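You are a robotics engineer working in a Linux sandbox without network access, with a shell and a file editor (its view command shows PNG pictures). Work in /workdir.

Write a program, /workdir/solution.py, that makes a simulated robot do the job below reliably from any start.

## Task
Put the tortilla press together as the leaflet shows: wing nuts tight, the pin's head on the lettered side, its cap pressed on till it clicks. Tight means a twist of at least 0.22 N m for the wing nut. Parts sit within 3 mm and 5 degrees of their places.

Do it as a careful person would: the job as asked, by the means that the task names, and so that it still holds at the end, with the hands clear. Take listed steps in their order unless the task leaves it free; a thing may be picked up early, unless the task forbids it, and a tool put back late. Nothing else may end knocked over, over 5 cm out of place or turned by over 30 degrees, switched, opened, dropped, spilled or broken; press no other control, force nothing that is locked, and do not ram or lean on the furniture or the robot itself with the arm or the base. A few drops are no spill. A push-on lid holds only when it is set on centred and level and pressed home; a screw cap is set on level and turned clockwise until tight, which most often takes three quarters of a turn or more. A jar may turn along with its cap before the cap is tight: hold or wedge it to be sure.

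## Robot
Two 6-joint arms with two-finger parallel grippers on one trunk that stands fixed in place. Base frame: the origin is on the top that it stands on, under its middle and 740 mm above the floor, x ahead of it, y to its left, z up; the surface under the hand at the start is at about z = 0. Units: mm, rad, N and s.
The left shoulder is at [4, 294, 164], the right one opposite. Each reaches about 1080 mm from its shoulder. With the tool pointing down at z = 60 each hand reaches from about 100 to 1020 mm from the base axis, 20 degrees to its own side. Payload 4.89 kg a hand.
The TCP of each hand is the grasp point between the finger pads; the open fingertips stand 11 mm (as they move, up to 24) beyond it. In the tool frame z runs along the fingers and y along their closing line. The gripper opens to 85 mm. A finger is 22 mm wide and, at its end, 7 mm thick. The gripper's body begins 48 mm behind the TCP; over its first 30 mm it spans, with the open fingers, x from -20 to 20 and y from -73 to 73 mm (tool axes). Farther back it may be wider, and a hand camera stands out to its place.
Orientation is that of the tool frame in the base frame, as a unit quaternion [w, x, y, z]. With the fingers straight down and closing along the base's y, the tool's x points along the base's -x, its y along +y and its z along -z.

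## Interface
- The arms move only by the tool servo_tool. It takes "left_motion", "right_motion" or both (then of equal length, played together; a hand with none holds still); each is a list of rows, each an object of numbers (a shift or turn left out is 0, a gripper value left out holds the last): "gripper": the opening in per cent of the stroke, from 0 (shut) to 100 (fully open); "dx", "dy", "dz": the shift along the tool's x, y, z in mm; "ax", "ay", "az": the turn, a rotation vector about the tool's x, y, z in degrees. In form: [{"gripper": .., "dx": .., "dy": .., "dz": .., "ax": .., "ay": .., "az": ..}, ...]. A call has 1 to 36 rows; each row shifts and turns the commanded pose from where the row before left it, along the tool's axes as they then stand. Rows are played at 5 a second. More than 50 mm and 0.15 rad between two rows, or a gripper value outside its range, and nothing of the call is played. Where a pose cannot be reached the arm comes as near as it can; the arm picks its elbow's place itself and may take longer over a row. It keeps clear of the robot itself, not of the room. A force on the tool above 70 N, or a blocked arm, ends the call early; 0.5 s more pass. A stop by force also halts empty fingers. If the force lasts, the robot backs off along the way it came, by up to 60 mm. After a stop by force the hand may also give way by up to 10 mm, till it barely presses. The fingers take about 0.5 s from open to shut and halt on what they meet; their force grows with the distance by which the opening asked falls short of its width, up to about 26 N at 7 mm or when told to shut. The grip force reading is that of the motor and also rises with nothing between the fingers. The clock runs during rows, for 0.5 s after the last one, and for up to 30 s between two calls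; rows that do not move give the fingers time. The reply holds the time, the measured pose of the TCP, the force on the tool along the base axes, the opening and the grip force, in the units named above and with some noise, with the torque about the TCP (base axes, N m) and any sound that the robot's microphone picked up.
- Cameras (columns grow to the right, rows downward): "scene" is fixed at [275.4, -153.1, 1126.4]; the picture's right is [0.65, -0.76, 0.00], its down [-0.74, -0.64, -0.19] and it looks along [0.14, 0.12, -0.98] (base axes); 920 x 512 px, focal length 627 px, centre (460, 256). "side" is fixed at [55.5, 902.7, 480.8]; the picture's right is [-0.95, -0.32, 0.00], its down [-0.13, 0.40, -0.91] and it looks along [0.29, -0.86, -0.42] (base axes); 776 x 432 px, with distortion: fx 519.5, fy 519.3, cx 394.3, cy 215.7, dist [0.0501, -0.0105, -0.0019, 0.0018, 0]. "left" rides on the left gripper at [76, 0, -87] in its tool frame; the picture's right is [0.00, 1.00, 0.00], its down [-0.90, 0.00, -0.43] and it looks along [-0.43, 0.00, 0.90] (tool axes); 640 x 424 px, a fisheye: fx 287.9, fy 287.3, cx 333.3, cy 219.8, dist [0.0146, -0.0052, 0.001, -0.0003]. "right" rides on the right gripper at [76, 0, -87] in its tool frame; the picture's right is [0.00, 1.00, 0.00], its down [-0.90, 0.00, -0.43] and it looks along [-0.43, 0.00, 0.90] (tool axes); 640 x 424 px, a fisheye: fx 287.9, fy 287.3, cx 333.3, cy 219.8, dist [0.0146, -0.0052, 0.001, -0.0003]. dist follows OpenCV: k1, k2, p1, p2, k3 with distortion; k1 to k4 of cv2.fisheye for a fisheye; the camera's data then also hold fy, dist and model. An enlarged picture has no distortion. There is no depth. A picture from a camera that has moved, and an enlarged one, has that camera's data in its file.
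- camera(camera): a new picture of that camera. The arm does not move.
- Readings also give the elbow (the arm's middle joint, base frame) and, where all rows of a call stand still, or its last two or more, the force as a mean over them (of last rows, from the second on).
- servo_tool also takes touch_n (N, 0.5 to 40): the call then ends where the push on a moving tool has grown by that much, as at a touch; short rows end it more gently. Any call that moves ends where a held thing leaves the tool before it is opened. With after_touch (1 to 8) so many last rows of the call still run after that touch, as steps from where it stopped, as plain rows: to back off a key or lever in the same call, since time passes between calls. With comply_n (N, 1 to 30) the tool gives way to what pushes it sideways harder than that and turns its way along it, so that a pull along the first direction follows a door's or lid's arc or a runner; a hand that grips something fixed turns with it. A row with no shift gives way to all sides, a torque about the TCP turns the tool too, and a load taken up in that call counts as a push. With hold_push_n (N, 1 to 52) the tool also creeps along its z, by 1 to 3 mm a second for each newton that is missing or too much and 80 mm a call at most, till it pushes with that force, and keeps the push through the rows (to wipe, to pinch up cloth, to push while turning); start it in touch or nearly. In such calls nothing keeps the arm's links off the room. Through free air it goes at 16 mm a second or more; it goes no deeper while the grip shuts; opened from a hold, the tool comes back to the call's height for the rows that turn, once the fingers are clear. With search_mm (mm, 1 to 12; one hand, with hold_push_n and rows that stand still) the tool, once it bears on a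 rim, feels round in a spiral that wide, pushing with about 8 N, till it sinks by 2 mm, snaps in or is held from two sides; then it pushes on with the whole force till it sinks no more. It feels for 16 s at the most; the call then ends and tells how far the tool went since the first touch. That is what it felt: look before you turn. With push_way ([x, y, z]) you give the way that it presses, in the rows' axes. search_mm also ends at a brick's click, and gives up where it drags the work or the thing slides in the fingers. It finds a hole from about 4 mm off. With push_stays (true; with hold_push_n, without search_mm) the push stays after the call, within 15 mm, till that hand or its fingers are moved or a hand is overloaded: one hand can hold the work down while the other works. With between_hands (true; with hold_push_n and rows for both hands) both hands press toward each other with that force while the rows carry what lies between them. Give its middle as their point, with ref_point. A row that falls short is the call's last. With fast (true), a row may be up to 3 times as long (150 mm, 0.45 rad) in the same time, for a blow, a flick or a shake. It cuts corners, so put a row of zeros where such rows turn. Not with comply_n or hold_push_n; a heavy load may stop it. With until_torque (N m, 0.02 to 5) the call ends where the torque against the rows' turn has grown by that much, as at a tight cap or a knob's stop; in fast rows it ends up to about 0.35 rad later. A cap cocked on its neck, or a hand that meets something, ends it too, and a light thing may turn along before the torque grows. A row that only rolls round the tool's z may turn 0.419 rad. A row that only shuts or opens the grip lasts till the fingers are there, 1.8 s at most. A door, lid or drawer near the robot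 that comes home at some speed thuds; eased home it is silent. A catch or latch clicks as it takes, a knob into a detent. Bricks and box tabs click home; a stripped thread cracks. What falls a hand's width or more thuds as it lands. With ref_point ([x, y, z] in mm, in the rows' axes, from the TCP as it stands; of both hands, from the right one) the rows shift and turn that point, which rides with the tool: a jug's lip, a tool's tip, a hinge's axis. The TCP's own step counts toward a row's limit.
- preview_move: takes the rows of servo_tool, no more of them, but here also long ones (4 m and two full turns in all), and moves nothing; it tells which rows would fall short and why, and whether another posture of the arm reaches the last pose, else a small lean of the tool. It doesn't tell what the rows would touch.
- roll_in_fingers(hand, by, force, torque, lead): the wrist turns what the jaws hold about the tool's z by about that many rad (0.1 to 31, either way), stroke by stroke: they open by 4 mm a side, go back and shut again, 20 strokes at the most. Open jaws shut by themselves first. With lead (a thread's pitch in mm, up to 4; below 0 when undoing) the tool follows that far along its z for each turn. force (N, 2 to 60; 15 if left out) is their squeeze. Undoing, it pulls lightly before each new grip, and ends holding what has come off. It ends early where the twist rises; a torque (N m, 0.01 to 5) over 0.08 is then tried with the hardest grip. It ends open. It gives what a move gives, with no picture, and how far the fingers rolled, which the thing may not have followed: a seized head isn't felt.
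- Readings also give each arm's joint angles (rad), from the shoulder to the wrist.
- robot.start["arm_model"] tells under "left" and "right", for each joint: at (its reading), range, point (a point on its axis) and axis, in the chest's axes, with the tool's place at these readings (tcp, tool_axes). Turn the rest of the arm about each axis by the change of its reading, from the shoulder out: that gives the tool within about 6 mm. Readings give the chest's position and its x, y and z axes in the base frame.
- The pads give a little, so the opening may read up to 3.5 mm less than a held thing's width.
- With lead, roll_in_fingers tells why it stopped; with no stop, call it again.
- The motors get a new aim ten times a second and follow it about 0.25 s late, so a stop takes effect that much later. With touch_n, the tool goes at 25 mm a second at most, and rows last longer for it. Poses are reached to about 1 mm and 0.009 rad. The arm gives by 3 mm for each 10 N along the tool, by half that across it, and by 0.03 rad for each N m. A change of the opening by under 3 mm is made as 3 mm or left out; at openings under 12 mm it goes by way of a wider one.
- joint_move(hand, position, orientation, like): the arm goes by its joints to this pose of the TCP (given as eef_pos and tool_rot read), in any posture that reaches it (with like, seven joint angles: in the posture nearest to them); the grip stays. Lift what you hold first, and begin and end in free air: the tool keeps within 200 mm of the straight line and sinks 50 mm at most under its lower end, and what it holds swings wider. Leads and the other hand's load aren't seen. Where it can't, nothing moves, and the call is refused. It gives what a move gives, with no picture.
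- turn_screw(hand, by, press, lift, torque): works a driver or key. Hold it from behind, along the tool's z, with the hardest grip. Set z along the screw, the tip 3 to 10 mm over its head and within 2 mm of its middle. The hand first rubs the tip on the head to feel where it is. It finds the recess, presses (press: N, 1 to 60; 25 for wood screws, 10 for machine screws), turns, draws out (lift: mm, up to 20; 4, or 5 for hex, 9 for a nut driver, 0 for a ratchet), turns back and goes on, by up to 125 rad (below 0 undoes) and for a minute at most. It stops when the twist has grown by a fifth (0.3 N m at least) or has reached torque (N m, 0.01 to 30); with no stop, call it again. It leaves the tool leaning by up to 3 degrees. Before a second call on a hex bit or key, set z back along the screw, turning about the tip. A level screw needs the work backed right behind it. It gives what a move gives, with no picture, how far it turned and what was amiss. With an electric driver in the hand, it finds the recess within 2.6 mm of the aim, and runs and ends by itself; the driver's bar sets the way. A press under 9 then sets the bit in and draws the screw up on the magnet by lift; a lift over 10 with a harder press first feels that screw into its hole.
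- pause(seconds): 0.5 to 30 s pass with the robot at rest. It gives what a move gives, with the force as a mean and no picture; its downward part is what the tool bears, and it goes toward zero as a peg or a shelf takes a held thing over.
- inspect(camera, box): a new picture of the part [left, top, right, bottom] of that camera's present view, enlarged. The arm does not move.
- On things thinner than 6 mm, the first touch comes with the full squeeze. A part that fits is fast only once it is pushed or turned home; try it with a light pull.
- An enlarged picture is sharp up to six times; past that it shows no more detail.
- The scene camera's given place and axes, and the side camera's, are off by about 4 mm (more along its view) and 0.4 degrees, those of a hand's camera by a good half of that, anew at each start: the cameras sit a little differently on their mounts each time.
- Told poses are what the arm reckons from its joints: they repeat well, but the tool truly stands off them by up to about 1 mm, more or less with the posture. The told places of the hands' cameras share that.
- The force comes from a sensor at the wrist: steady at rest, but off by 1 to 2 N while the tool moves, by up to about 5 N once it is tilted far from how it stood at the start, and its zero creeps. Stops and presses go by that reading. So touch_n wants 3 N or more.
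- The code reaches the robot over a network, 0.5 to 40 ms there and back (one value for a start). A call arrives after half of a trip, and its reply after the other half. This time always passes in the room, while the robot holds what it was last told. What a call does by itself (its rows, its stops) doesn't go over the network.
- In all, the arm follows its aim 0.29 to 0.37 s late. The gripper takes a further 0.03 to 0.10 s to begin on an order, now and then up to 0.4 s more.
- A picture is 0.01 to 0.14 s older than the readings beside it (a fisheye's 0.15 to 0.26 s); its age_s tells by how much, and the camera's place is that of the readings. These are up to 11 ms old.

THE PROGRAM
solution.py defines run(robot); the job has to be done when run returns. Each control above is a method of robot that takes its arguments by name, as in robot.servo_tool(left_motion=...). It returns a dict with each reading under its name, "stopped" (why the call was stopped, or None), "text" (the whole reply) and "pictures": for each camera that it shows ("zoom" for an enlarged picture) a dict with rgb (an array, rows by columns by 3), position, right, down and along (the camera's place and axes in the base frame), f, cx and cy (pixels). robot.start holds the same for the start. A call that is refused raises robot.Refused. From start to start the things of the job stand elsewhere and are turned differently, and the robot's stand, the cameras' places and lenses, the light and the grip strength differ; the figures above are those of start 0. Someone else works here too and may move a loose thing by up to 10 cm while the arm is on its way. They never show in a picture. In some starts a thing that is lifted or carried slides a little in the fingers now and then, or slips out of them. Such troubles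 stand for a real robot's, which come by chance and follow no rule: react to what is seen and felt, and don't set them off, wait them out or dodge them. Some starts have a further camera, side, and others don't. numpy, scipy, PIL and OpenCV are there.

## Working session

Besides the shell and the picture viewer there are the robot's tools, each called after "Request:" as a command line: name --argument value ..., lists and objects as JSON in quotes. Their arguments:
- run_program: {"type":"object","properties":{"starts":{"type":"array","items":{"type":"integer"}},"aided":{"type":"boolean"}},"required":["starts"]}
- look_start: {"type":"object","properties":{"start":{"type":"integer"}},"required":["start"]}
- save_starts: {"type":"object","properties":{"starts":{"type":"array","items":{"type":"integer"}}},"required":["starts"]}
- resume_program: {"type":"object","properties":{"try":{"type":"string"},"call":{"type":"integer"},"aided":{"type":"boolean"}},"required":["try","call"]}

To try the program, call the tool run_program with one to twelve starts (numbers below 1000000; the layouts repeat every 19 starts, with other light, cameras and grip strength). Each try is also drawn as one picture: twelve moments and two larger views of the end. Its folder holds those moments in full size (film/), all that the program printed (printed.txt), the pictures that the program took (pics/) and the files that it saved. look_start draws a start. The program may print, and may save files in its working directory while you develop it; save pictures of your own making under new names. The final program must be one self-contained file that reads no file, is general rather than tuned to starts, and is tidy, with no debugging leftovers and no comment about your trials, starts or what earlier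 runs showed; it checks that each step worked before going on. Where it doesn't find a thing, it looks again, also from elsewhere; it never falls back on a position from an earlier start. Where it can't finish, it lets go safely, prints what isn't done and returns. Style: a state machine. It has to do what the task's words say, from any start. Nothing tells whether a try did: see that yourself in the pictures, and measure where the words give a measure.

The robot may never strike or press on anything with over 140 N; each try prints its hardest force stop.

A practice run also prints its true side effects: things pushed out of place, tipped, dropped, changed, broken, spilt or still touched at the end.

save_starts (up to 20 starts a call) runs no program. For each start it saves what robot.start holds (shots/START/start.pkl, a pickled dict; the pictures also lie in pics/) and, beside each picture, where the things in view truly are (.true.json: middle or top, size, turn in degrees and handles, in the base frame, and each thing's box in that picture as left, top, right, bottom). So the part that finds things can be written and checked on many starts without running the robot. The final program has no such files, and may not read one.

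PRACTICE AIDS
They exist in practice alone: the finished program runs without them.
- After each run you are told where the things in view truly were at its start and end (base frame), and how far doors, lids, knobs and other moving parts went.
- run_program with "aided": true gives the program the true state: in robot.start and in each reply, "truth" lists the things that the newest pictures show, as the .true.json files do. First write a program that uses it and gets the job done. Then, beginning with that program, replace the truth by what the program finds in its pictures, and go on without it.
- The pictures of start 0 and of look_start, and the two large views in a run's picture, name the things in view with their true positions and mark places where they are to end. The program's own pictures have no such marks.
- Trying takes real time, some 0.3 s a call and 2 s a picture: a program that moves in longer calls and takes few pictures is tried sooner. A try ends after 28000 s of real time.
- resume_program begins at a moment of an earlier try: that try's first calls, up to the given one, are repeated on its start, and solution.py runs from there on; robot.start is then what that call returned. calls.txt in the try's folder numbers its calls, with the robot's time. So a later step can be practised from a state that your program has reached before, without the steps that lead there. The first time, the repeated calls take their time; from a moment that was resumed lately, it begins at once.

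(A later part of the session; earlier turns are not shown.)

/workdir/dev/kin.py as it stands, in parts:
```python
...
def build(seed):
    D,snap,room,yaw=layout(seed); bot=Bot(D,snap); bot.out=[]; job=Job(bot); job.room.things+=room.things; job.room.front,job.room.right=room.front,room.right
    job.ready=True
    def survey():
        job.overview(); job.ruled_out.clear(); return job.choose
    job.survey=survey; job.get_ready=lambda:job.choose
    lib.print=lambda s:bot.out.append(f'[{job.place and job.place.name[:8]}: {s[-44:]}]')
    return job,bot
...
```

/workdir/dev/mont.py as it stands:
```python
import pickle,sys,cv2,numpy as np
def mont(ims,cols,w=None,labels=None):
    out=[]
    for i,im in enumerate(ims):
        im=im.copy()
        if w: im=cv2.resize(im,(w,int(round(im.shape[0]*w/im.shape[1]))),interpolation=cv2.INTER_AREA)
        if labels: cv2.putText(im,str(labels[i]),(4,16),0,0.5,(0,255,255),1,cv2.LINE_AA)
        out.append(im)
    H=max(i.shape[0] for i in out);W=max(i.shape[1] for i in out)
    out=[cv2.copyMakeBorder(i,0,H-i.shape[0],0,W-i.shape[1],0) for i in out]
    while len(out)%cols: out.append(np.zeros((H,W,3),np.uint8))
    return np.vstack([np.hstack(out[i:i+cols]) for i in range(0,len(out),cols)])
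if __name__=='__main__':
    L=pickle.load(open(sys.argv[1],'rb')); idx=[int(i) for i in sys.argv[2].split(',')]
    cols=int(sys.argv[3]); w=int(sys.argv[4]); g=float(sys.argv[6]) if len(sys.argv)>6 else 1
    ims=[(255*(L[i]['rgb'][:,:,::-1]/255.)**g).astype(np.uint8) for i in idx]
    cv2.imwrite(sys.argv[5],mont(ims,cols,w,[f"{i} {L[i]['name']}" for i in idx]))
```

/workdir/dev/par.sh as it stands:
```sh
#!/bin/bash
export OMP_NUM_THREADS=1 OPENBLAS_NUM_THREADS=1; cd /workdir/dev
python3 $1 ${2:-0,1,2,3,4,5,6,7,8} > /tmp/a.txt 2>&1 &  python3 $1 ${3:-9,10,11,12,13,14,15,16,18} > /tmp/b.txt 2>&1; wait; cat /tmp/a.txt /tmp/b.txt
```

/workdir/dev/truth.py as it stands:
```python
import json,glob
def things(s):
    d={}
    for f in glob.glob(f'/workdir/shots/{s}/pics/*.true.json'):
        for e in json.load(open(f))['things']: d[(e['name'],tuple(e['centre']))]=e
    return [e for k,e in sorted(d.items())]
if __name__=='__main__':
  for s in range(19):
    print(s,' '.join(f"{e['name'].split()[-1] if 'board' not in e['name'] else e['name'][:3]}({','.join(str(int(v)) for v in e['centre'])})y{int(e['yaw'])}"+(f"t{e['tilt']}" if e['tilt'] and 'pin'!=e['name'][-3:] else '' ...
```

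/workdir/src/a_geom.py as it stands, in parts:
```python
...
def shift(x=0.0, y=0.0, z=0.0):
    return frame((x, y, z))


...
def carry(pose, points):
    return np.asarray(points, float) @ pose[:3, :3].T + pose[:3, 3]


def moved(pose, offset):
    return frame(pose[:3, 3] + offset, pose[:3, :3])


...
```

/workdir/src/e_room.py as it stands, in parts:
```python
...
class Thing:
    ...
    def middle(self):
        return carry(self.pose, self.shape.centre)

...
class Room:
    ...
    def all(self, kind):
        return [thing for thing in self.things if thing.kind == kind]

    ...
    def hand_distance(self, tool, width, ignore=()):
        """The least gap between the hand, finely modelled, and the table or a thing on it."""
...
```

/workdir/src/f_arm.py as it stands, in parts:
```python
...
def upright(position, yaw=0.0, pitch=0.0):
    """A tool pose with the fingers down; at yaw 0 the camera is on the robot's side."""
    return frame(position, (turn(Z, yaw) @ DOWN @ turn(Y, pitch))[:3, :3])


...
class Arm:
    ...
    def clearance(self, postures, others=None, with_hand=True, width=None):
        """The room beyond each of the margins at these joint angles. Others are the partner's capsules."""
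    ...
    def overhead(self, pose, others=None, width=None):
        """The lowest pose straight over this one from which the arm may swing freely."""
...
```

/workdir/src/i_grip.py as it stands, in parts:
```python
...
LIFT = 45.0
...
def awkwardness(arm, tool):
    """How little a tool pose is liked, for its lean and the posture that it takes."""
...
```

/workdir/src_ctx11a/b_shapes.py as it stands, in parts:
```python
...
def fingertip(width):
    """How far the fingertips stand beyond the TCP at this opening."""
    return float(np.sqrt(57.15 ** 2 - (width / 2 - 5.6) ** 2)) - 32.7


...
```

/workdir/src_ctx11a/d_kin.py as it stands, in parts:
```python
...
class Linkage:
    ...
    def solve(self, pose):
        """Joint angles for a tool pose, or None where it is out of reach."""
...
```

```bash
cd /workdir && cat > dev/t66.py <<'EOF'
from kin import *
import lib
for seed in map(int,sys.argv[1].split(',')):
    job,bot=build(seed)
    kind={3:'nut',102:'nut',101:'cap'}[seed]
    th=min(job.room.all(kind),key=lambda t:np.hypot(t.middle[0]-4,t.middle[1]+294))
    print(seed,th.kind,th.middle.round())
    skin = carry(th.pose, th.shape.skin); top = skin[skin[:, 2] > skin[:, 2].max() - 1].mean(0)
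    for arm in job.arms:
      for pitch in (0,15,-15,30,-30):
        out=[]
        for yaw in range(0,360,30):
            tool=upright(top,yaw,pitch)@shift(0,0,-fingertip(0)); j=arm.linkage.solve(tool)
            if j is None: out.append('ik'); continue
            cl=arm.clearance([j],None,False,0)
            out.append(f"{awkwardness(arm,tool):.0f}/{cl.argmin()}:{cl.min():.0f}/{arm.room.hand_distance(tool,0,[th]):.0f}/{'n' if arm.overhead(moved(tool,LIFT*Z),width=0) is None else 'y'}")
        print(arm.name,pitch,*out)
EOF
cd dev && time ./par.sh t66.py 3,101 102
```

```text
3 nut [ 200. -251.    6.]
left 0 1/1:-88/13/y 1/1:-97/14/y 1/1:-60/14/y 2/1:-43/13/y ik 2/1:-44/13/y 1/1:-61/13/y 1/1:-64/14/y 1/1:-50/14/y 1/1:-43/13/y 1/1:-45/14/y 1/1:-50/13/y
left 15 1/1:-72/12/y 1/1:-75/12/y 2/1:-58/13/y 2/1:-33/13/n 3/1:-45/13/n 2/1:-60/13/n 1/1:-77/13/y 1/1:-80/13/y 1/1:-65/12/n 1/1:-47/12/n 1/1:-35/13/n 1/1:-52/12/n
left -15 1/1:-77/13/n 1/1:-82/13/n 2/1:-65/12/n 2/1:-47/12/n ik 2/1:-30/12/n 2/1:-32/12/y 1/1:-33/12/y 1/1:-31/13/y 1/1:-30/13/n 1/1:-45/13/n 1/1:-60/13/n
left 30 2/1:-38/7/n 2/1:-38/10/y 2/1:-36/10/y 3/1:-31/10/n 3/1:-35/10/n 2/1:-64/10/n 2/1:-127/10/n 2/1:-127/10/n 2/1:-84/10/n 2/1:-70/8/n 2/1:-44/10/n 2/1:-35/10/n
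left -30 2/1:-127/10/n 2/1:-127/10/n 2/1:-84/10/n 3/1:-70/8/n ik 3/1:-15/10/n 2/1:1/7/y 2/1:2/10/y 2/1:-3/10/n 1/1:-13/10/n 1/1:-35/10/n 2/1:-64/10/n
right 0 ik ik ik ik ik ik ik ik ik ik ik ik
right 15 1/0:-1/12/y 1/2:17/12/y 1/2:4/13/n 1/2:-12/13/n ik ik ik ik ik ik ik ik
right -15 ik ik ik ik ik ik 3/2:33/12/y 3/2:17/12/y 2/2:4/13/n 1/2:-12/13/n ik ik
right 30 1/0:33/7/y 1/2:44/10/y 1/3:23/10/y 2/3:16/10/n 2/2:1/10/n ik ik ik ik ik ik 1/0:-3/10/y
right -30 ik ik ik ik ik 3/0:31/10/y ik 3/2:44/10/y 3/3:23/10/y 2/3:16/10/n 2/2:1/10/n ik
101 cap [ 139. -434.    8.]
left 0 2/1:-111/16/n 2/1:-99/16/n 2/1:-99/16/n 3/1:-99/16/n 3/1:-99/16/n 2/1:-99/16/n 2/1:-99/16/n 2/1:-99/16/n 2/1:-99/16/n 2/1:-99/16/n 2/1:-99/16/n 2/1:-99/16/n
left 15 2/1:-91/13/n 2/1:-74/13/n 2/1:-72/13/n 3/1:-100/13/n 3/1:-127/13/n 2/1:-129/13/n 2/1:-108/13/n 2/1:-115/13/n ik ik ik 2/1:-89/13/n
left -15 2/1:-109/13/n 2/1:-115/13/n ik ik ik 3/1:-86/13/n 2/1:-81/13/n 2/1:-74/13/n 2/1:-72/13/n 2/1:-100/13/n 2/1:-127/13/n 2/1:-129/13/n
left 30 2/1:-54/11/n 3/1:-52/11/n 3/1:-51/11/n 4/1:-92/11/n 4/1:-132/11/n 3/1:-128/11/n 3/1:-122/11/n ik ik ik ik ik
left -30 2/1:-122/11/n ik ik ik ik ik 3/1:-52/11/n 2/1:-49/11/n 2/1:-51/11/n 2/1:-92/11/n 2/1:-132/11/n 2/1:-128/11/n
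right 0 ik ik ik ik ik ik ik ik ik ik ik ik
right 15 ik ik ik ik ik ik ik ik ik ik ik ik
right -15 ik ik ik ik ik ik ik ik ik ik ik ik
right 30 ik ik ik ik ik ik ik ik ik ik ik ik
right -30 ik ik ik ik ik ik ik ik ik ik ik ik
102 nut [ 209. -374.    6.]
left 0 1/1:-74/16/n 2/1:-58/16/n 2/1:-58/16/n 3/1:-58/16/n 3/1:-58/16/n 2/1:-58/16/n 2/1:-58/16/n 1/1:-58/16/n 1/1:-58/16/n 1/1:-58/16/n 1/1:-70/16/n 1/1:-80/16/n
left 15 2/1:-47/13/n 2/1:-34/13/n 2/1:-31/13/n 3/1:-36/13/n 3/1:-57/13/y 2/1:-83/13/y 2/1:-95/13/n 2/1:-82/13/n 2/1:-92/13/n 2/1:-83/13/n 2/1:-67/13/n 2/1:-53/13/n
left -15 2/1:-95/13/n 2/1:-82/13/n 2/1:-92/13/n 3/1:-83/13/n 3/1:-67/13/n 2/1:-53/13/n 2/1:-42/13/n 2/1:-34/13/n 2/1:-31/13/n 2/1:-36/13/n 2/1:-64/13/y 2/1:-83/13/n
left 30 2/1:-17/10/n 2/1:-10/10/n 3/1:-18/10/n 3/1:-43/10/n 4/1:-88/10/n 3/1:-131/10/n 2/1:-136/10/n 2/1:-100/10/n ik ik ik 2/1:-26/10/n
left -30 2/1:-136/10/n 2/1:-100/10/n ik ik ik 3/1:-26/10/n 3/1:-17/10/n 2/1:-10/10/n 2/1:-18/10/n 2/1:-43/10/n 2/1:-88/10/n 2/1:-131/10/n
right 0 ik ik ik ik ik ik ik ik ik ik ik ik
right 15 ik ik ik ik ik ik ik ik ik ik ik ik
right -15 ik ik ik ik ik ik ik ik ik ik ik ik
right 30 2/0:-4/10/y 2/0:16/10/y 2/0:25/10/y ik ik ik ik ik ik ik ik 2/0:-36/10/y
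right -30 ik ik ik ik ik ik 3/0:34/10/y 3/0:50/10/y 2/0:37/10/y ik ik ik
real	0m1.501s
user	0m2.425s
sys	0m0.168s
```

```bash
cd /workdir && cat src/k_skills.py
```

```text
# ---------------------------------------------------------------- looking closely

# Where to look at a part, as points in its frame and the size round them.
DETAILS = {"plate": [((0, 52, 9), 70), ((0, -52, 9), 70), ((BAR_X, 0, 30), 170)],
           "lever": [((10, 0, 0), 80), ((70, 0, 0), 110)], "pin": [((0, 0, 15), 60), ((0, 0, 70), 70)]}


def details(thing):
    whole = [(thing.shape.centre, 2 * thing.shape.radius + 24)]
    return [(carry(thing.pose, point), size) for point, size in DETAILS.get(thing.kind, whole)]


def best_fit(thing, starts, views, reach, spread):
    """The best fit of the thing near any of the start poses: (support, pose)."""
    fits = []
    for start in starts:
        for pose in (start, slide(thing.shape, [start], views, reach, thing)[0]):
            pose = fit_small(thing.kind, pose, views, (3, 2, 1.2, 0.7), thing, spread)
            fits.append((support(thing.shape, pose, views, thing, 0.6), pose))
    return max(fits, key=lambda fit: fit[0])


def best_lie(thing, views):
    """The best fit of a small thing in any of the ways that it may lie: (support, pose)."""
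    fits = [identify(thing.kind, lies, views, thing.middle, (13, 13, 8), 0.9, thing)[0] for lies in LIES[thing.kind]]
    return max(fits, key=lambda fit: fit[0])


def best_tumble(thing, views):
    """The best fit of a small thing, however it is turned: (support, pose)."""
    rough = identify(thing.kind, TUMBLES[thing.kind], views, thing.middle, (14, 14, 18), 2.0, thing, 12)
    return best_fit(thing, [pose for _, pose in rough[:3]], views, (2, 2, 2), (3, 3, 3, 10, 10, 10))


def best_lever_lie(thing, views):
    """The best fit of the lever, trying it rolled, aslant and slid along till one is good: (support, pose)."""
    rocked, rolled = ([turn(X, roll) for roll in rolls] for rolls in ((0, 8, -8), range(0, 180, 15)))
    aslant = [roll @ turn(axis, lean) for roll, axis, lean in product(rolled[::2], (Y, Z), (4, -4))]
    slid = [shift(x) for x in range(-24, 25, 6)]
    middle, best = shift(*thing.shape.centre), (0.0, thing.pose)
    for changes, reach in ((rocked, (8, 8, 10)), (rolled, (8, 8, 10)), (aslant, (10, 10, 26)), (rolled, (8, 8, 10)),
                           (slid, (3, 3, 3))):
        starts = [best[1] @ middle @ change @ flip @ inverse(middle) for flip in spins(Z, 180) for change in changes]
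        best = max(best, best_fit(thing, starts, views, reach, (4, 4, 4, 6, 6, 3)), key=lambda fit: fit[0])
        if best[0] > 0.9:
            break
    return best


def grounded(room, thing, pose):
    """The pose of a small thing, brought to rest on what it is seen close above or in."""
    flat = thing.kind == "washer" and abs(pose[2, 2]) > 0.99
    pose = frame(pose[:3, 3]) if flat else pose
    lowest = min(carry(pose, thing.shape.corners), key=lambda corner: corner[2])
    floors = [room.height(pose[:3, 3]), RIDGE_TOP] if flat else [room.height(lowest)]
    rise = min((floor - lowest[2] for floor in floors), key=abs)
    return moved(pose, rise * Z) if abs(rise) < 2.5 else pose


def examine(arm, thing):
    """Look closely at how a loose thing lies. Gives the share of its edges that the pictures bear out."""
    if thing.kind == "plate":
        views = look_twice(arm, thing.middle, 270, thing=thing)
        share, pose = best_fit(thing, [thing.pose], views, (10, 10, 10), (4, 4, 4, 2, 2, 3))
    elif thing.kind == "lever":
        aslant = Z + 0.7 * thing.pose[:3, 1] * np.sign(thing.pose[0, 1])
        views = [look(arm, carry(thing.pose, (x, 0, 12)), 110, way, thing=thing)
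                 for x, way in ((20, Z), (20, aslant), (218, aslant), (218, Z))]
        share, pose = best_lever_lie(thing, views)
    else:
        size = 2 * thing.shape.radius + 40
        views = look_twice(arm, thing.middle, size, thing=thing)
        share, pose = best_lie(thing, views)
        if share < SURE[thing.kind] + 0.1:
            across = unit(np.cross(Z, views[1].pose[:3, 3] - views[0].pose[:3, 3]))
            views.append(look(arm, thing.middle, size, Z + 0.6 * across, thing=thing))
            share, pose = best_lie(thing, views)
        if share < SURE[thing.kind] + 0.1:
            tumbled = best_tumble(thing, views)
            share, pose = tumbled if tumbled[0] > max(share, SURE[thing.kind]) + 0.08 else (share, pose)
        if thing.kind == "block":
            alike = [pose @ flip @ roll for flip in spins(Z, 180) for roll in spins(X, 90)]
            share, pose = best_fit(thing, alike, views, (0, 0, 0), (3, 3, 3, 10, 10, 10))
        pose = grounded(arm.room, thing, pose)
    if share > SURE[thing.kind]:
        thing.pose, thing.examined = pose, True
        for board in arm.room.things:
            if board.kind in BOARDS and thing.shape.radius < 30:
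                board.pose = refine([(board.shape, view) for view in views], board.pose, frame(thing.middle),
                                    (0.3, 0.3, 0.1, 0.01, 0.01, 0.05), (3, 2, 1.2), board)
    return share


def confirm(arm, thing):
    """From just above, see that the thing still lies where it was, and sharpen its pose."""
    views = [arm.zoom(point, size + 10) for point, size in details(thing)]
    share, pose = best_fit(thing, [thing.pose], views, (4, 4, 0), (3, 3, 0.1, 0.2, 0.2, 3))
    if share < SURE[thing.kind] - 0.1:
        raise Mishap(f"the {thing.kind} is no longer where it was seen")
    thing.pose = pose


def measure_hold(arm, grip):
    """See how the load sits between the fingers, where it may have slid or swung."""
    load = arm.load
    views = [arm.zoom(point, size) for point, size in details(load)]
    sights, pinch = [(load.shape, view) for view in views], shift(*carry(inverse(grip.tool), grip.point))
    pivot, round_sided = arm.pose @ pinch, load.kind in ("washer", "nut", "cap")

    def fit(start, spread):
        pose = refine(sights, start, pivot, spread, (3, 2, 1.2, 0.7, 0.5), load, load.pose)
        return support(load.shape, pose, views, load, 0.5), pose

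    share, pose = fit(load.pose, (2, 0.2, 0.25, 0.5, 1, 1))
    if share < SURE[load.kind] + 0.1:
        starts = [pivot @ turn(Y, swing) @ shift(aside, 0, out) @ turn(X, roll) @ inverse(pivot) @ load.pose
                  for swing in (0, 4, -4, 10, -10, 20, -20, 35, -35) for aside in (0, 4, -4) for out in (0, 4)
                  for roll in ((0, 10, -10) if round_sided else (0,))]
        starts.sort(key=lambda start: -support(load.shape, start, views, load, 1.5))
        spread = (3, 0.3, 3, 8, 12, 8) if round_sided else (4, 0.3, 4, 1, 12, 2)
        looser = max((fit(start, spread) for start in starts[:10]), key=lambda entry: entry[0])
        share, pose = looser if looser[0] > share + 0.06 else (share, pose)
    if share < SURE[load.kind] - 0.2 or abs(arm.width - arm.held_width) > 3:
        raise Mishap(f"the {load.kind} does not sit in the fingers as it should")
    arm.hold, load.pose = inverse(arm.pose) @ pose, pose


def locate_base(base, place, views):
    """The base's pose, most closely at the landmark of this place; None where that does not show."""
    pivot = base.pose @ shift(*place.sights.mean(0))
    rough = slide(base.shape, [base.pose], views, (9, 9, 2), base)[0]
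    rough = refine([(base.shape, view) for view in views], rough, pivot, (3, 3, 1, 0.01, 0.01, 0.5), (3, 2, 1.2), base)
    spread = (1, 1, 1, 0.01, 0.01, 0.5 if len(place.sights) > 1 else 0.01)
    fits = []
    for start in (base.pose, rough):
        pose = slide(place.landmark, [start], views, (2.4, 2.4, 2.4), base, 0.3)[0]
        pose = refine([(place.landmark, view) for view in views], pose, pivot, spread, (0.8, 0.5, 0.4), base)
        fits.append((support(place.landmark, pose, views, base, 0.35), pose))
    share, pose = max(fits, key=lambda fit: fit[0])
    return pose if share > 0.45 else None


def misplacement(place, base, pose):
    """By how many mm and degrees a part at this pose is off its place."""
    target, centre = base.pose @ place.pose, SHAPES[place.kind].centre
    distance = max(np.linalg.norm(carry(target, point) - carry(pose, point)) for point in (centre, (0, 0, 0)))
    if len(place.twins) > 2:
        return distance, min(angle(pose[:3, 2], (target @ twin)[:3, 2]) for twin in place.twins)
    return distance, min(gap(pose, target @ twin)[1] for twin in place.twins)


# ---------------------------------------------------------------- taking and letting go

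def shortfall(arm, goal, way):
    return float((goal[:3, 3] - arm.pose[:3, 3]) @ way)


def lower(arm, goal, way, force=5.0, beyond=0.0):
    """Go along the way to the goal, or till a touch. Gives the mm by which the hand stayed short."""
    touched = arm.feel(way * (shortfall(arm, goal, way) + beyond), force)
    short = shortfall(arm, goal, way)
    if touched:
        arm.glide(moved(arm.pose, -0.5 * way))
    return short


def feel_round(arm, goal, way):
    """With the load on a rim, feel for the hole and push it in. Gives the mm by which the hand stayed short."""
    arm.call([{}, {}], hold_push_n=9, search_mm=3, push_way=(way @ arm.pose[:3, :3]).tolist())
    astray = np.linalg.norm(np.cross(goal[:3, 3] - arm.pose[:3, 3], way))
    return shortfall(arm, goal, way) if astray < 4.5 and abs(arm.width - arm.held_width) < 1.5 else np.inf


def take(arm, thing, grip, stance):
    """Grip the thing and lift it."""
    spin = inverse(thing.pose) @ stance.part
    way = approach_way(stance.tool)
    arm.open(max(stance.opening, 44))
    arm.travel(moved(stance.tool, -LIFT * way))
    confirm(arm, thing)
    stance.part = thing.pose @ spin
    tool = stance.part @ grip.tool
    # A flat washer or a wing tip on the table is nipped with the corners of the pads, which rest on the table too.
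    grazing = thing.kind in ("washer", "nut") and arm.room.hand_distance(tool, grip.width, [thing]) < 1
    arm.open(min(stance.opening, grip.width + 6) if grazing else stance.opening)
    arm.settle(moved(tool, -22 * way), carry(inverse(grip.tool), grip.point), way, 0.4 if grazing else 0.6)
    if grazing:
        arm.feel(way * (shortfall(arm, tool, way) + 3.5), 3.5)
    else:
        lower(arm, tool, way)
    if shortfall(arm, tool, way) > 3:
        raise Trouble(f"the fingers met something on their way to the {thing.kind}")
    arm.shut((grip.width + 0.5, grip.width - 3.2) if thing.kind == "washer" else ())
    if not max(grip.width - 4.5, 0.8) < arm.width < grip.width + 3:
        raise Trouble(f"the fingers did not close on the {thing.kind}")
    astray = twist(untwist(inverse(arm.pose) @ tool) * (1, 0, 1, 0, 1, 0))
    arm.load, arm.hold, arm.held_width = thing, astray @ inverse(grip.tool), arm.width
    arm.follow(between(arm.pose, moved(arm.pose, -10 * way), 3)
               + [moved(arm.pose, -back * way) for back in (20, 32, LIFT)])
    measure_hold(arm, grip)


def release(arm, opening=0.0):
    """Open the fingers and draw the hand away."""
    way = approach_way(arm.pose)
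    arm.load = None
    arm.open(max(opening, arm.width + 6))
    arm.follow([moved(arm.pose, -back * way) for back in (4, 10, 20, 32, LIFT)])


def set_down(arm, stance):
    """Put the load down where the stance has it, however it now sits in the fingers."""
    thing, centre = arm.load, arm.load.shape.centre
    tool = moved(stance.tool, carry(stance.part, centre) - carry(stance.tool @ arm.hold, centre))
    if max(gap(arm.pose, moved(tool, 25 * Z)) / np.array([30, 5])) < 1:
        arm.glide(moved(tool, 25 * Z))
    else:
        arm.travel(moved(tool, 25 * Z))
    lower(arm, tool, -Z, 3.5, 2.0)
    release(arm, stance.opening)
    thing.examined = False


def drag(thing, arm, first, last):
    """Press lightly on the thing with shut fingertips and draw it along."""
    offset = last[:3, 3] - first[:3, 3]
    arm.shut()
    arm.travel(moved(first, 15 * Z))
    if abs(lower(arm, first, -Z, 3.5, 3.0)) > 5:
        raise Trouble(f"the fingers met something on their way to the {thing.kind}")
    pressing = moved(arm.pose, -2 * Z)
    arm.follow([pressing] * 2 + between(pressing, moved(pressing, offset), 5) + [moved(pressing, offset)] * 2)
    arm.glide(moved(arm.pose, LIFT * Z))
    thing.pose, thing.examined = moved(thing.pose, offset), False


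# ---------------------------------------------------------------- fastening

NUT_TORQUE = 0.33
HUB_GRIP_HEIGHT = 29.5
PITCH = 1.0
CAP_FORCE = 32.0
GIVE = 0.22


def start_thread(arm):
    """Give the nut on the stud's tip half a turn. Tells whether the thread then holds it against a light pull."""
    down = -arm.pose[2, :3]
    row = dict(zip(("ax", "ay", "az"), (down * STROKE_TURN / 24).tolist()))
    reply = arm.call([row] * 24 + [{}] * 2, hold_push_n=3, push_way=down.tolist(), until_torque=0.2,
                     ref_point=arm.hold[:3, 3].tolist())
    pushing = arm.force[2]
    arm.glide(moved(arm.pose, 3.4 * Z), 1.2)
    holds = pushing - arm.force[2] > 5
    arm.glide(moved(arm.pose, -2.2 * Z))
    return holds and not reply["stopped"]


def regrip_nut(arm, point, back):
    """Let go of the nut, roll back by so many degrees, and grip it across its hub with the TCP at the point.

    Gives the twist that the wrist reads with nothing in the fingers.
    """
    count = int(back // 23) + 1
    arm.call([{"gripper": 100 * STROKE_OPENING / STROKE}, {}] + [{"az": -back / count}] * count + [{}] * 2)
    idle, square = arm.torque[2], upright(point, heading(-arm.pose[:3, 0]))
    distance, degrees = gap(arm.pose, square)
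    rows = rows_through(arm.pose, between(arm.pose, square)) + [{}] * 2 if distance > 0.8 or degrees > 1 else []
    arm.call(rows + [{"gripper": 0}, {}])
    if arm.width < 0.8:
        raise Trouble("the wing nut has come off the stud")
    return idle


def screw_down(arm, seat):
    """Turn the started nut down stroke by stroke, at last in small steps. Tells whether it got tight on its seat."""
    nut, arm.load = arm.load, None
    back = (heading(nut.pose[:3, 0]) - heading(-arm.pose[:3, 0]) - 10) % 180 + 10
    height, left, snug = nut.pose[2, 3] - seat[2], 0.0, False
    for _ in range(60):
        if left < 3:
            idle = regrip_nut(arm, seat + (max(height, 0) + HUB_GRIP_HEIGHT) * Z, back)
            left, back = left + back, STROKE_TURN
        before, count = heading(arm.pose[:3, 0]), int(left // 15) + 1
        if snug:
            reply = arm.call([{"az": 2 if arm.torque[2] - idle > NUT_TORQUE / 2 else 4}, {}, {}])
        else:
            reply = arm.call([{"az": left / count}] * count + [{}], until_torque=0.1)
        turned = (before - heading(arm.pose[:3, 0]) + 30) % 360 - 30
        left, height = left - turned, height - PITCH * turned / 360
        if snug and arm.torque[2] - idle > NUT_TORQUE:
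            return abs(height) < 2.5
        snug = bool(reply["stopped"]) or arm.torque[2] - idle > 0.08
    return False


def press_together(arm, goal, way):
    """Push the held cap along the way while the other hand pushes back as hard. Tells whether it clicked."""
    hands, ways = (arm, arm.partner), (way, -way)

    def push_with(force):
        steps = [np.clip(GIVE * (force - push), -8, 2) for push in pushes]
        rows = [rows_through(hand.pose, [moved(hand.pose, step * along)]) + [{}] * 3
                for hand, step, along in zip(hands, steps, ways)]
        arm.call(*rows)

    for _ in range(40):
        pushes = [(hand.idle_force - hand.force) @ along for hand, along in zip(hands, ways)]
        if arm.clicked or min(pushes) > CAP_FORCE or shortfall(arm, goal, way) < -8:
            break
        push_with(max(min(pushes), 0) + 4.5)
    push_with(0)
    return arm.clicked
```

```bash
cd /workdir && cat src/h_find.py
```

```text
# ---------------------------------------------------------------- finding the large things

MAP_STEP = 2.0
MAP_X, MAP_Y = np.arange(40, 700, MAP_STEP), np.arange(-700, 660, MAP_STEP)
TEAL = np.array([-0.36, 0.04])
BOARDS = ("plate board", "fittings board")
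PAPER = np.array([0.09, 0.09])
# For each: the size and middle of its top face, and the heights at which that may lie.
FACES = {
    "base": ((300, 190), (0, 0, 23), (23,)),
    "plate": ((185, 180), (-117.5, 0, 17), (27, 17)),
    "plate board": ((290, 280), (0, 0, 9), (9,)),
    "fittings board": ((220, 240), (0, 0, 9), (9,)),
    "lever": ((256, 22), (122, 0, 12), (34, 24, 29)),
}
# The degrees by which a large thing may swing round, lean and roll when it falls.
FALLS = {"plate": (range(-40, 41, 5), (0, 13, -13, 26, -26), (0, 15, -15)),
         "lever": (range(-90, 90, 3), (0, 8, -8, 16, -16, 25, -25), (0,))}


def table_edge(picture, eye, outward, across):
    """How far the wood of the table reaches outward, in a wide picture; None where no edge shows."""
    steps = np.arange(450, 850, 4.0)
    pixels = fisheye_pixels(picture, carry(inverse(eye), steps[:, None, None] * outward + across))
    strip = cv2.remap(tones(picture["rgb"], 0.7), pixels.astype(np.float32) - 0.5, None, cv2.INTER_LINEAR)
    fall = np.convolve(np.percentile(strip[..., 1], 60, axis=1), np.repeat([-0.2, 0.2], 5), "valid")
    return float(steps[fall.argmax() + 4] + 2) if fall.max() > 0.06 else None


def on_map(view, image, height):
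    """An image of this view laid out on the table's map; zero where the view has nothing."""
    pixels = view.project(np.stack(np.broadcast_arrays(MAP_X[:, None], MAP_Y, height), -1))
    return cv2.remap(image.astype(np.float32), pixels.astype(np.float32), None, cv2.INTER_LINEAR)


def open_ground(view, room, through, overhang=-20):
    """Where the view shows the table, or things of the kinds that are looked through."""
    x, y = (MAP_X[0], room.front - 12), (room.right + 20, room.right + TABLE_WIDTH + overhang)
    mask = (view.silhouette([box(x, y, (0, 25))], frame()) > view.robot_mask).astype(np.uint8)
    for thing in room.things:
        margin = 9 if thing.kind == "leaflet" else 3.5
        first = FLATS[thing.kind] if thing.kind in through else 0
        mask &= 1 - view.silhouette(thing.shape.solids[first:], thing.pose, margin)
    mask[:4], mask[-4:], mask[:, :4], mask[:, -4:] = 0, 0, 0, 0
    return mask


def blend(views, images, masks, height):
    """The mean on the map of the views' images, each where its mask holds."""
    weights = [on_map(view, mask, height)[..., None] > 0.99 for view, mask in zip(views, masks)]
    total = sum(np.atleast_3d(on_map(view, image, height)) * weight
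                for view, image, weight in zip(views, images, weights))
    return (total / np.maximum(sum(weights), 1)).astype(np.float32)


def edge_lean(view, height):
    """For each cell of the map, twice the direction across its edge, as a vector that grows with the contrast."""
    image = on_map(view, view.tones, height)
    gx, gy = cv2.Sobel(image, -1, 0, 1, scale=1 / 8), cv2.Sobel(image, -1, 1, 0, scale=1 / 8)
    xx, xy, yy = (gx * gx).sum(2), (gx * gy).sum(2), (gy * gy).sum(2)
    return np.dstack([xx - yy, 2 * xy]) / (xx + yy + 0.012 ** 2)[..., None]


def rectangles(views, masks, size, height, count):
    """The likeliest places of a level rectangle at this height: (x, y, yaw), best first."""
    weights = [on_map(view, mask, height)[..., None] > 0.99 for view, mask in zip(views, masks)]
    lean = sum(edge_lean(view, height) * weight for view, weight in zip(views, weights)) / np.maximum(sum(weights), 1)
    lean = cv2.GaussianBlur(lean.astype(np.float32), (0, 0), 0.8)
    cells = np.array(lean.shape[:2])
    length, width = (round(edge / MAP_STEP / 2) for edge in size)
    found = []
    for yaw in np.arange(0, 180, 2.0):
        axes = turn(Z, yaw)[:2, :2]
        extent = (np.abs(axes.T) @ cells).astype(int)
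        origin = cells / 2 - axes @ extent / 2
        turned = cv2.warpAffine(lean @ turn(Z, 2 * yaw)[:2, 0].astype(np.float32),
                                np.column_stack([axes[::-1, ::-1], origin[::-1]]), tuple(extent[::-1]),
                                flags=cv2.INTER_LINEAR | cv2.WARP_INVERSE_MAP)
        ends = cv2.blur(np.maximum(turned, 0), (2 * width + 1, 1))
        sides = cv2.blur(np.maximum(-turned, 0), (1, 2 * length + 1))
        score = sum(np.roll(np.sqrt(np.abs(edge)), side * step, axis) for side in SIDES
                    for edge, step, axis in ((ends, length, 0), (sides, width, 1)))
        for _ in range(3):
            best, cell = cv2.minMaxLoc(score)[1::2]
            cv2.circle(score, cell, 5, 0, -1)
            found.append((best, *((origin + axes @ cell[::-1]) * MAP_STEP + (MAP_X[0], MAP_Y[0])), yaw))
    places = []
    for _, x, y, yaw in sorted(found, reverse=True):
        if all(np.hypot(x - a, y - b) > 9 or abs((yaw - c + 90) % 180 - 90) > 5 for a, b, c in places):
            places.append((x, y, yaw))
    return places[:count]


def colour_fit(kind, pose, views):
    """How well the colours suit: the boards are teal up to their edges, the parts are wooden."""
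    size, middle, _ = FACES[kind]

    def shares(grow):
        corners = np.array([(1, 1), (-1, 1), (-1, -1), (1, -1), (1, 1)]) * (np.divide(size, 2) + grow)
        ring = np.vstack([np.linspace(a, b, 15) for a, b in zip(corners, corners[1:])])
        seen = np.vstack([view.colours(carry(pose, lift_outline(ring, 2, 1) + middle)) for view in views])
        return np.sum([seen[:, 1] < -0.1, seen[:, 1] + seen[:, 2] > 0.27], 1) / (len(seen) + 1)

    teal, wooden = shares(-7)
    return teal * (1 - shares(8)[0]) if kind in BOARDS else wooden


def fit_large(kind, pose, views, reaches=(6, 4, 2.5, 1.5), thing=None, fallen=False):
    shape = SHAPES[kind]
    spread = ((8, 8, 8, 5, 5, 4) if fallen else (8, 8, 0.3, 2, 0.3, 4) if kind == "lever"
              else (8, 8, 0.01 if kind in BOARDS else 0.3, 0.02, 0.02, 4))
    return refine([(shape, view) for view in views], pose, pose @ shift(*shape.centre), spread, reaches, thing)


def show_room(views, room):
    for view in views:
        view.mind(room.things)


def still_there(thing, views, least):
    pose = fit_large(thing.kind, thing.pose, views, thing=thing)
    return gap(pose, thing.pose)[0] < 8 and support(thing.shape, pose, views, thing, 1.5) > least


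def allowed(kind, point, ruled_out):
    """Ruled out are pairs of a kind and a point where a close look did not bear it out."""
    return all(kind != other or np.linalg.norm((point - spot)[:2]) > 20 for other, spot in ruled_out)


def best_large(kind, poses, views):
    """Of these poses of a large thing, the one that the pictures bear out best: (merit, pose)."""
    fits = [(support(SHAPES[kind], pose, views, slack=1.5) * colour_fit(kind, pose, views), pose) for pose in poses]
    return max(fits, key=lambda fit: fit[0], default=(0.0, None))


def find_flat(kind, views, room, ruled_out):
    """The best pose of a large thing with a flat top that lies level: (merit, pose)."""
    size, middle, heights = FACES[kind]
    show_room(views, room)
    masks = [open_ground(view, room, BOARDS, 40) for view in views]
    poses, loose = [], [thing for thing in room.things if thing.kind not in BOARDS]
    for height in heights:
        for x, y, yaw in rectangles(views, masks, size, height, 5):
            if allowed(kind, np.array([x, y, 0]), ruled_out) and not (kind in BOARDS and room.height((x, y), loose)):
                lie = turn(Z, yaw) @ shift(*np.negative(middle))
                poses += [fit_large(kind, shift(x, y, height) @ flip @ lie, views)
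                          for flip in spins(Z, 90 if abs(size[0] - size[1]) <= 10 else 180)]
    return best_large(kind, poses, views)


def find_fallen(lost, views, room, ruled_out):
    """The best pose of a large thing that fell: aslant or on the press near there, else level: (merit, pose)."""
    shape, yaw, poses = lost.shape, heading(lost.pose[:3, 0]), []
    lies = [turn(Z, yaw + swing) @ turn(Y, lean) @ turn(X, roll) @ shift(*-shape.centre)
            for swing, lean, roll in product(*FALLS[lost.kind])]
    show_room(views, room)
    for height in range(15, 115, 16):
        placed = [moved(lie, (*lost.middle[:2], height)) for lie in lies]
        poses += [fit_large(lost.kind, pose, views, (9, 6, 4, 2.5, 1.5), fallen=True)
                  for pose in slide(shape, placed, views, (120, 120, 0), grid=3)[:6]]
    poses = [pose for pose in poses
             if room.depth(middle := carry(pose, shape.centre)) < 0 and allowed(lost.kind, middle, ruled_out)]
    fits = best_large(lost.kind, poses, views), find_flat(lost.kind, views, room, ruled_out)
    return max(fits, key=lambda fit: fit[0])


def find_leaflet(views, room):
    """The leaflet's pose from the edge where its paper meets the table, and how well that shows."""
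    show_room(views, room)
    colours = blend(views, [view.tones[..., 1:] for view in views],
                    [open_ground(view, room, BOARDS) for view in views], 3)
    teal = colours[colours[..., 0] < -0.2]
    cast = np.median(teal, 0) - TEAL if len(teal) > 500 else 0
    paper = (np.linalg.norm(colours - cast - PAPER, axis=2) < 0.1) & colours.any(2)
    paper = cv2.morphologyEx(paper.astype(np.uint8), cv2.MORPH_OPEN, np.ones((3, 3), np.uint8))
    count, labels, stats, _ = cv2.connectedComponentsWithStats(
        cv2.morphologyEx(paper, cv2.MORPH_CLOSE, np.ones((7, 7), np.uint8)))
    if count < 2:
        return 0.0, frame()
    cells = np.argwhere(labels == 1 + stats[1:, cv2.CC_STAT_AREA].argmax()) * MAP_STEP + (MAP_X[0], MAP_Y[0])
    fits = []
    for yaw in np.arange(-40, 41, 2.0):
        local = cells @ turn(Z, yaw)[:2, :2]
        foot = np.percentile(local[:, 0], 1)
        along = local[local[:, 0] < foot + 12, 1]
        fits.append((len(along), turn(Z, yaw) @ shift(foot, np.mean(np.percentile(along, (1, 99))))))
    pose = fit_large("leaflet", max(fits, key=lambda fit: fit[0])[1], views, (12, 8, 5, 3, 2))
    return support(SHAPES["leaflet"], pose, views, slack=3), pose


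# ---------------------------------------------------------------- finding the small things

WANTED = {"block": 2, "washer": 2, "nut": 2, "pin": 1, "cap": 1}
HOLDERS = [("washer", (-60, 20, 19)), ("washer", (0, 20, 19)), ("pin", (65, 11, 21))]
SMALL_MERITS, MOST_SPOTS = (0.56, 0.5, 0.45, 0.4, 0.35, 0.3), 20
# The share of its edges that a close picture of a thing shows at the least.
SURE = {"block": 0.7, "washer": 0.75, "nut": 0.58, "pin": 0.58, "cap": 0.65, "plate": 0.5, "lever": 0.6}
# The ways a thing may lie, as (roll, pitch, step of the yaw, range of the yaw); the usual ones first.
LIES = {
    "block": ([(0, 0, 8, 360), (90, 0, 8, 360), (-90, 0, 8, 360), (180, 0, 8, 360)],
              [(roll, pitch, 8, 360) for roll in (0, 90, -90) for pitch in (15, -15)]
              + [(roll, 0, 8, 360) for roll in (25, -25)] + [(0, 90, 12, 360), (0, -90, 12, 360)]),
    "washer": ([(0, 0, 360, 360)], [(25, 0, 45, 360), (50, 0, 30, 360), (70, 0, 20, 360), (90, 0, 8, 180)]),
    "nut": ([(0, 0, 10, 180), (114, 0, 10, 360)],
            [(roll, pitch, 12, 360) for roll, pitch in ((0, 22), (0, 50), (25, 0), (55, 0), (85, 0), (145, 0),
                                                        (180, 0), (110, 22), (110, -22), (30, 30), (-30, 30))]),
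    "pin": ([(90, 0, 3, 360), (96, 0, 3, 360)], [(80, 0, 3, 360), (104, 0, 3, 360), (0, 0, 360, 360)]),
    "cap": ([(0, 0, 360, 360), (180, 0, 360, 360), (90, 0, 15, 360)], [(35, 0, 30, 360), (65, 0, 20, 360),
                                                                      (115, 0, 20, 360), (145, 0, 30, 360)]),
}
# All the ways, more coarsely, for a thing that has fallen onto others.
TUMBLES = {"block": list(product(range(0, 360, 20), range(-60, 61, 20), [20], [360])),
           "nut": list(product(range(0, 181, 20), range(-80, 81, 20), [20], [360])),
           "washer": list(product(range(0, 91, 15), [0], [20], [360])),
           "pin": list(product(range(55, 140, 7), [0], [5], [360])),
           "cap": list(product(range(0, 181, 20), [0], [20], [360]))}


def strange_edges(view, room):
    """The edges in each direction that no known thing accounts for, and where the view can tell."""
    mask = open_ground(view, room, FLATS)
    for corner in np.reshape(room.floors(), (-1, 3)):
        cv2.circle(mask, view.project(corner).astype(int), round(7.5 * view.scale(corner)), 0, -1)
    contrast = view.edges[0] * mask
    return view.strength(contrast) * contrast / (contrast + 0.04), mask


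def strange_spots(views, room):
    """The map of places where unaccounted edges cross, as they do all round a small part."""
    crossings, masks = [], []
    for view in views:
        edges, mask = strange_edges(view, room)
        gathered = np.array([cv2.GaussianBlur(image, (0, 0), 6 * view.focal / view.pose[2, 3]) for image in edges])
        crossings.append(np.minimum(gathered, np.roll(gathered, DIRECTIONS // 2, 0)).mean(0))
        masks.append(cv2.dilate(mask, np.ones((17, 17), np.uint8)))
    heights = np.full((len(MAP_X), len(MAP_Y)), 14.0)
    for floor in sorted(room.floors(), key=lambda floor: floor[0, 2]):
        cells = np.round((floor[:, :2] - (MAP_X[0], MAP_Y[0])) / MAP_STEP).astype(np.int32)
        cv2.fillConvexPoly(heights, cells[:, ::-1].copy(), floor[0, 2] + 7)
    return blend(views, crossings, masks, heights)[..., 0]


def fit_small(kind, pose, views, reaches, thing=None, spread=(3, 3, 3, 10, 10, 10)):
    shape = SHAPES[kind]
    return refine([(shape, view) for view in views], pose, frame(carry(pose, shape.centre)), spread, reaches, thing)


def identify(kind, lies, views, point, reach, grid, thing=None, tries=5):
    """Fits of a small thing that lies within reach of the point: (support, pose), best first."""
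    shape = SHAPES[kind]
    poses = [moved(turn(Z, yaw) @ turn(Y, pitch) @ turn(X, roll) @ shift(*-shape.centre), point)
             for roll, pitch, step, whole in lies for yaw in range(0, whole, step)]
    fits = [fit_small(kind, pose, views, grid * np.array([2.5, 1.8, 1.2, 0.8]), thing)
            for pose in slide(shape, poses, views, reach, thing, grid)[:tries]]
    return sorted(((support(shape, pose, views, thing, 0.45 * grid), pose) for pose in fits), key=lambda fit: -fit[0])


def redness(kind, pose, views):
    corners = SHAPES[kind].solids[0].corners
    points = carry(pose, (corners + corners.mean(0)) / 2)
    seen = np.vstack([view.colours(points) for view in views])
    return float(np.median(seen[:, 1])) if len(seen) else 0.0


def name_spot(kinds, views, room, point):
    """The kind of thing that best accounts for the edges at a point: (merit, kind, pose)."""
    views = [view for view in views if view.contains(view.project(point))]
    show_room(views, room)
    strange = [strange_edges(view, room)[0].max(0) * view.silhouette([lathe([(20, -1), (20, 1)])], frame(point))
               for view in views]
    options = []
    for kind in kinds:
        shape = SHAPES[kind]
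        for share, pose in identify(kind, LIES[kind][0], views, point, (shape.radius, shape.radius, 8), 1.6, tries=3):
            inside = sum(np.sum(edges * view.silhouette(shape.solids, pose, 2.5))
                         for edges, view in zip(strange, views))
            covered = inside / (1e-6 + sum(np.sum(edges) for edges in strange))
            red = redness(kind, pose, views)
            suits = red > 0.6 if kind == "cap" else 0.15 < red < 1.0 if kind == "block" else red < 0.6
            buried = room.depth(carry(pose, shape.centre)) > 4
            options.append((share * covered ** 0.5 * (1 if suits else 0.4) * (0.6 if buried else 1), kind, pose))
    return max(options, key=lambda option: option[0], default=(0.0, None, None))


def missing_small(room):
    return [kind for kind, count in WANTED.items() if len(room.all(kind)) < count]


def find_small(views, room, ruled_out):
    """Add the small things that the room lacks: those on their holders, then the plain finds, then the doubtful."""
    def kinds_at(point):
        return [kind for kind in missing_small(room) if allowed(kind, point, ruled_out)]

    def add(kind, pose):
        room.things.append(Thing(kind, pose))
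        for view in views:
            view.discount(room.things[-1:])

    def try_spot(cell, least):
        point = np.array([MAP_X[cell[1]], MAP_Y[cell[0]], 9])
        merit, kind, pose = name_spot(kinds_at(point), views, room, point + room.height(point) * Z)
        merits[cell] = merit if merit <= least else 0.0
        if merit > least:
            add(kind, pose)

    board, merits = room.first("fittings board"), {}
    show_room(views, room)
    for kind, holder in HOLDERS if board else ():
        point = carry(board.pose, holder)
        if kind in kinds_at(point) and all(np.linalg.norm(thing.middle - point) > 12 for thing in room.all(kind)):
            share, pose = identify(kind, LIES[kind][0], views, point, (8, 8, 3), 1.6, tries=3)[0]
            if share > 0.75 * SURE[kind]:
                add(kind, pose)
    for _ in range(MOST_SPOTS):
        if not missing_small(room):
            return
        spots = strange_spots(views, room)
        for cell in merits:
            cv2.circle(spots, cell, 8, 0, -1)
        try_spot(cv2.minMaxLoc(spots)[3], SMALL_MERITS[0])
    for least, cell in product(SMALL_MERITS[1:], sorted(merits, key=merits.get, reverse=True)):
        if merits[cell] > least:
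            try_spot(cell, least)
```

```bash
cd /workdir && cat dev/t51.py; cat dev/sub.py; sed -n 60,100p dev/lib.py
```

```text
# first surveys replayed from scratch, against what the run itself later saw closely / the truth
import t48
from t48 import *
runs=sorted(os.path.basename(d) for d in glob.glob('/workdir/runs/'+os.environ.get('PAT','03[458]_start*')))
for d in runs[int(sys.argv[1])::2]:
    D=runlog(d); calls=survey_calls(d)[0]; views=[view_at(D,n) for n in calls]
    snap=[e['snap'] for e in D['log'] if e['what']=='snap' and e['snap']['n']>=calls[-1]][0]
    job=state(d,snap['n']); ref=[Thing(k,p) for k,p,e in snap['things']]
    job.room.things[:]=[Thing('unseen',frame())]; job.surveys=0; t0=time.time(); do_survey(job,views)
    bad=[]
    for t in ref:
        m=min([np.linalg.norm(t.middle-o.middle) for o in job.room.all(t.kind)],default=999)
        if m>6: bad.append((t.kind,t.middle.round().tolist(),round(m),[o.middle.round().tolist() for o in job.room.all(t.kind)]))
    print(d,len(ref),len(job.room.things),bad,f'{time.time()-t0:.0f}s',flush=True)
def sub(p,*pairs):
    p='/workdir/'+p; s=open(p).read()
    for a,b in pairs:
        assert s.count(a)==1,(p,a,s.count(a))
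        s=s.replace(a,b)
    open(p,'w').write(s)
def state(d,call):
    """Job with the room of the last snapshot before the call, fits applied, and the arms as read then."""
    D=runlog(d); snap=[e['snap'] for e in D['log'] if e['what']=='snap' and e['snap']['n']<=call][-1]
    class R:
        start={**D['start'],**snap['start']}; Refused=KeyError
    job=Job(R)
    for k,p,e in snap['things']: job.room.things.append(Thing(k,p)); job.room.things[-1].examined=e
    job.room.front,job.room.right=snap['walls']
    for p,i in zip(job.places,snap['places']): p.thing=None if i is None else job.room.things[i]
    job.place=next((p for p in job.places if not p.thing),None)
    for a,m in zip(job.arms,snap['mounts']): a.mount=m
    r=[c[3] for c in D['calls'] if c[0]<=call and c[1]=='servo_tool'][-1]
    for a in job.arms: a.note(r)
    for e in D['log']:
        if e['what']=='fit' and snap['n']<e['n']<=call and e['q']>.5:
            t=min(job.room.all(e['kind']),key=lambda t:np.linalg.norm(t.pose[:3,3]-e['before'][:3,3]))
            if e['kind']=='base': job.move_base(e['pose'])
            else: t.pose=e['pose']; job.thing=t
    return job
OWN_MARGIN,PARTNER_MARGIN,WALL_MARGIN,THING_MARGIN=MARGINS
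def why(arm,joints,width=None):
    capsules,tool=arm.linkage.capsules(joints); hand=arm.hand(tool,width); whole=np.vstack([beads(capsules[2:]),hand])
    return dict(own=round(separation(np.vstack([beads(capsules[5:]),hand]),capsules[:3])-OWN_MARGIN),own2=round(separation(hand,capsules[4:6])+12-OWN_MARGIN),
      mast=round(separation(whole,MAST)-PARTNER_MARGIN),partner=round(separation(whole,arm.partner.body())-PARTNER_MARGIN),wall=round(arm.room.wall_distance(whole)-WALL_MARGIN),
      thing=min((round(t.distance(whole)-THING_MARGIN),t.kind) for t in arm.room.things if t is not arm.load))
np.set_printoptions(precision=2,suppress=True,linewidth=200)
def view_at(d,n,job=None):
    D=runlog(d) if isinstance(d,str) else d; d=D['dir']
    snap=[e['snap'] for e in D['log'] if e['what']=='snap'][0]
    c=[c for c in D['calls'] if c[0]==n][0]; h=c[2]['camera']
    class R: start={**D['start'],**snap['start']}
    job=Job(R); r=[c[3] for c in D['calls'] if c[0]<=n and c[1]=='servo_tool'][-1]
    for a,m in zip(job.arms,snap['mounts']): a.mount=m; a.note(r)
    arm=job.arms[h=='right']; j=json.load(open(pngs(d)[n][:-3]+'json')); pic=dict(j,rgb=png(d,n))
    R.inspect=staticmethod(lambda **k: dict(pictures=dict(zoom=pic)))
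    return arm.picture(c[2]['box'])
def survey_calls(d):
    cs=[c[0] for c in runlog(d)['calls'] if c[1]=='inspect' and list(c[2]['box'])==[203,0,463,258]]
    return [cs[i:i+5] for i in range(0,len(cs),5)]
```

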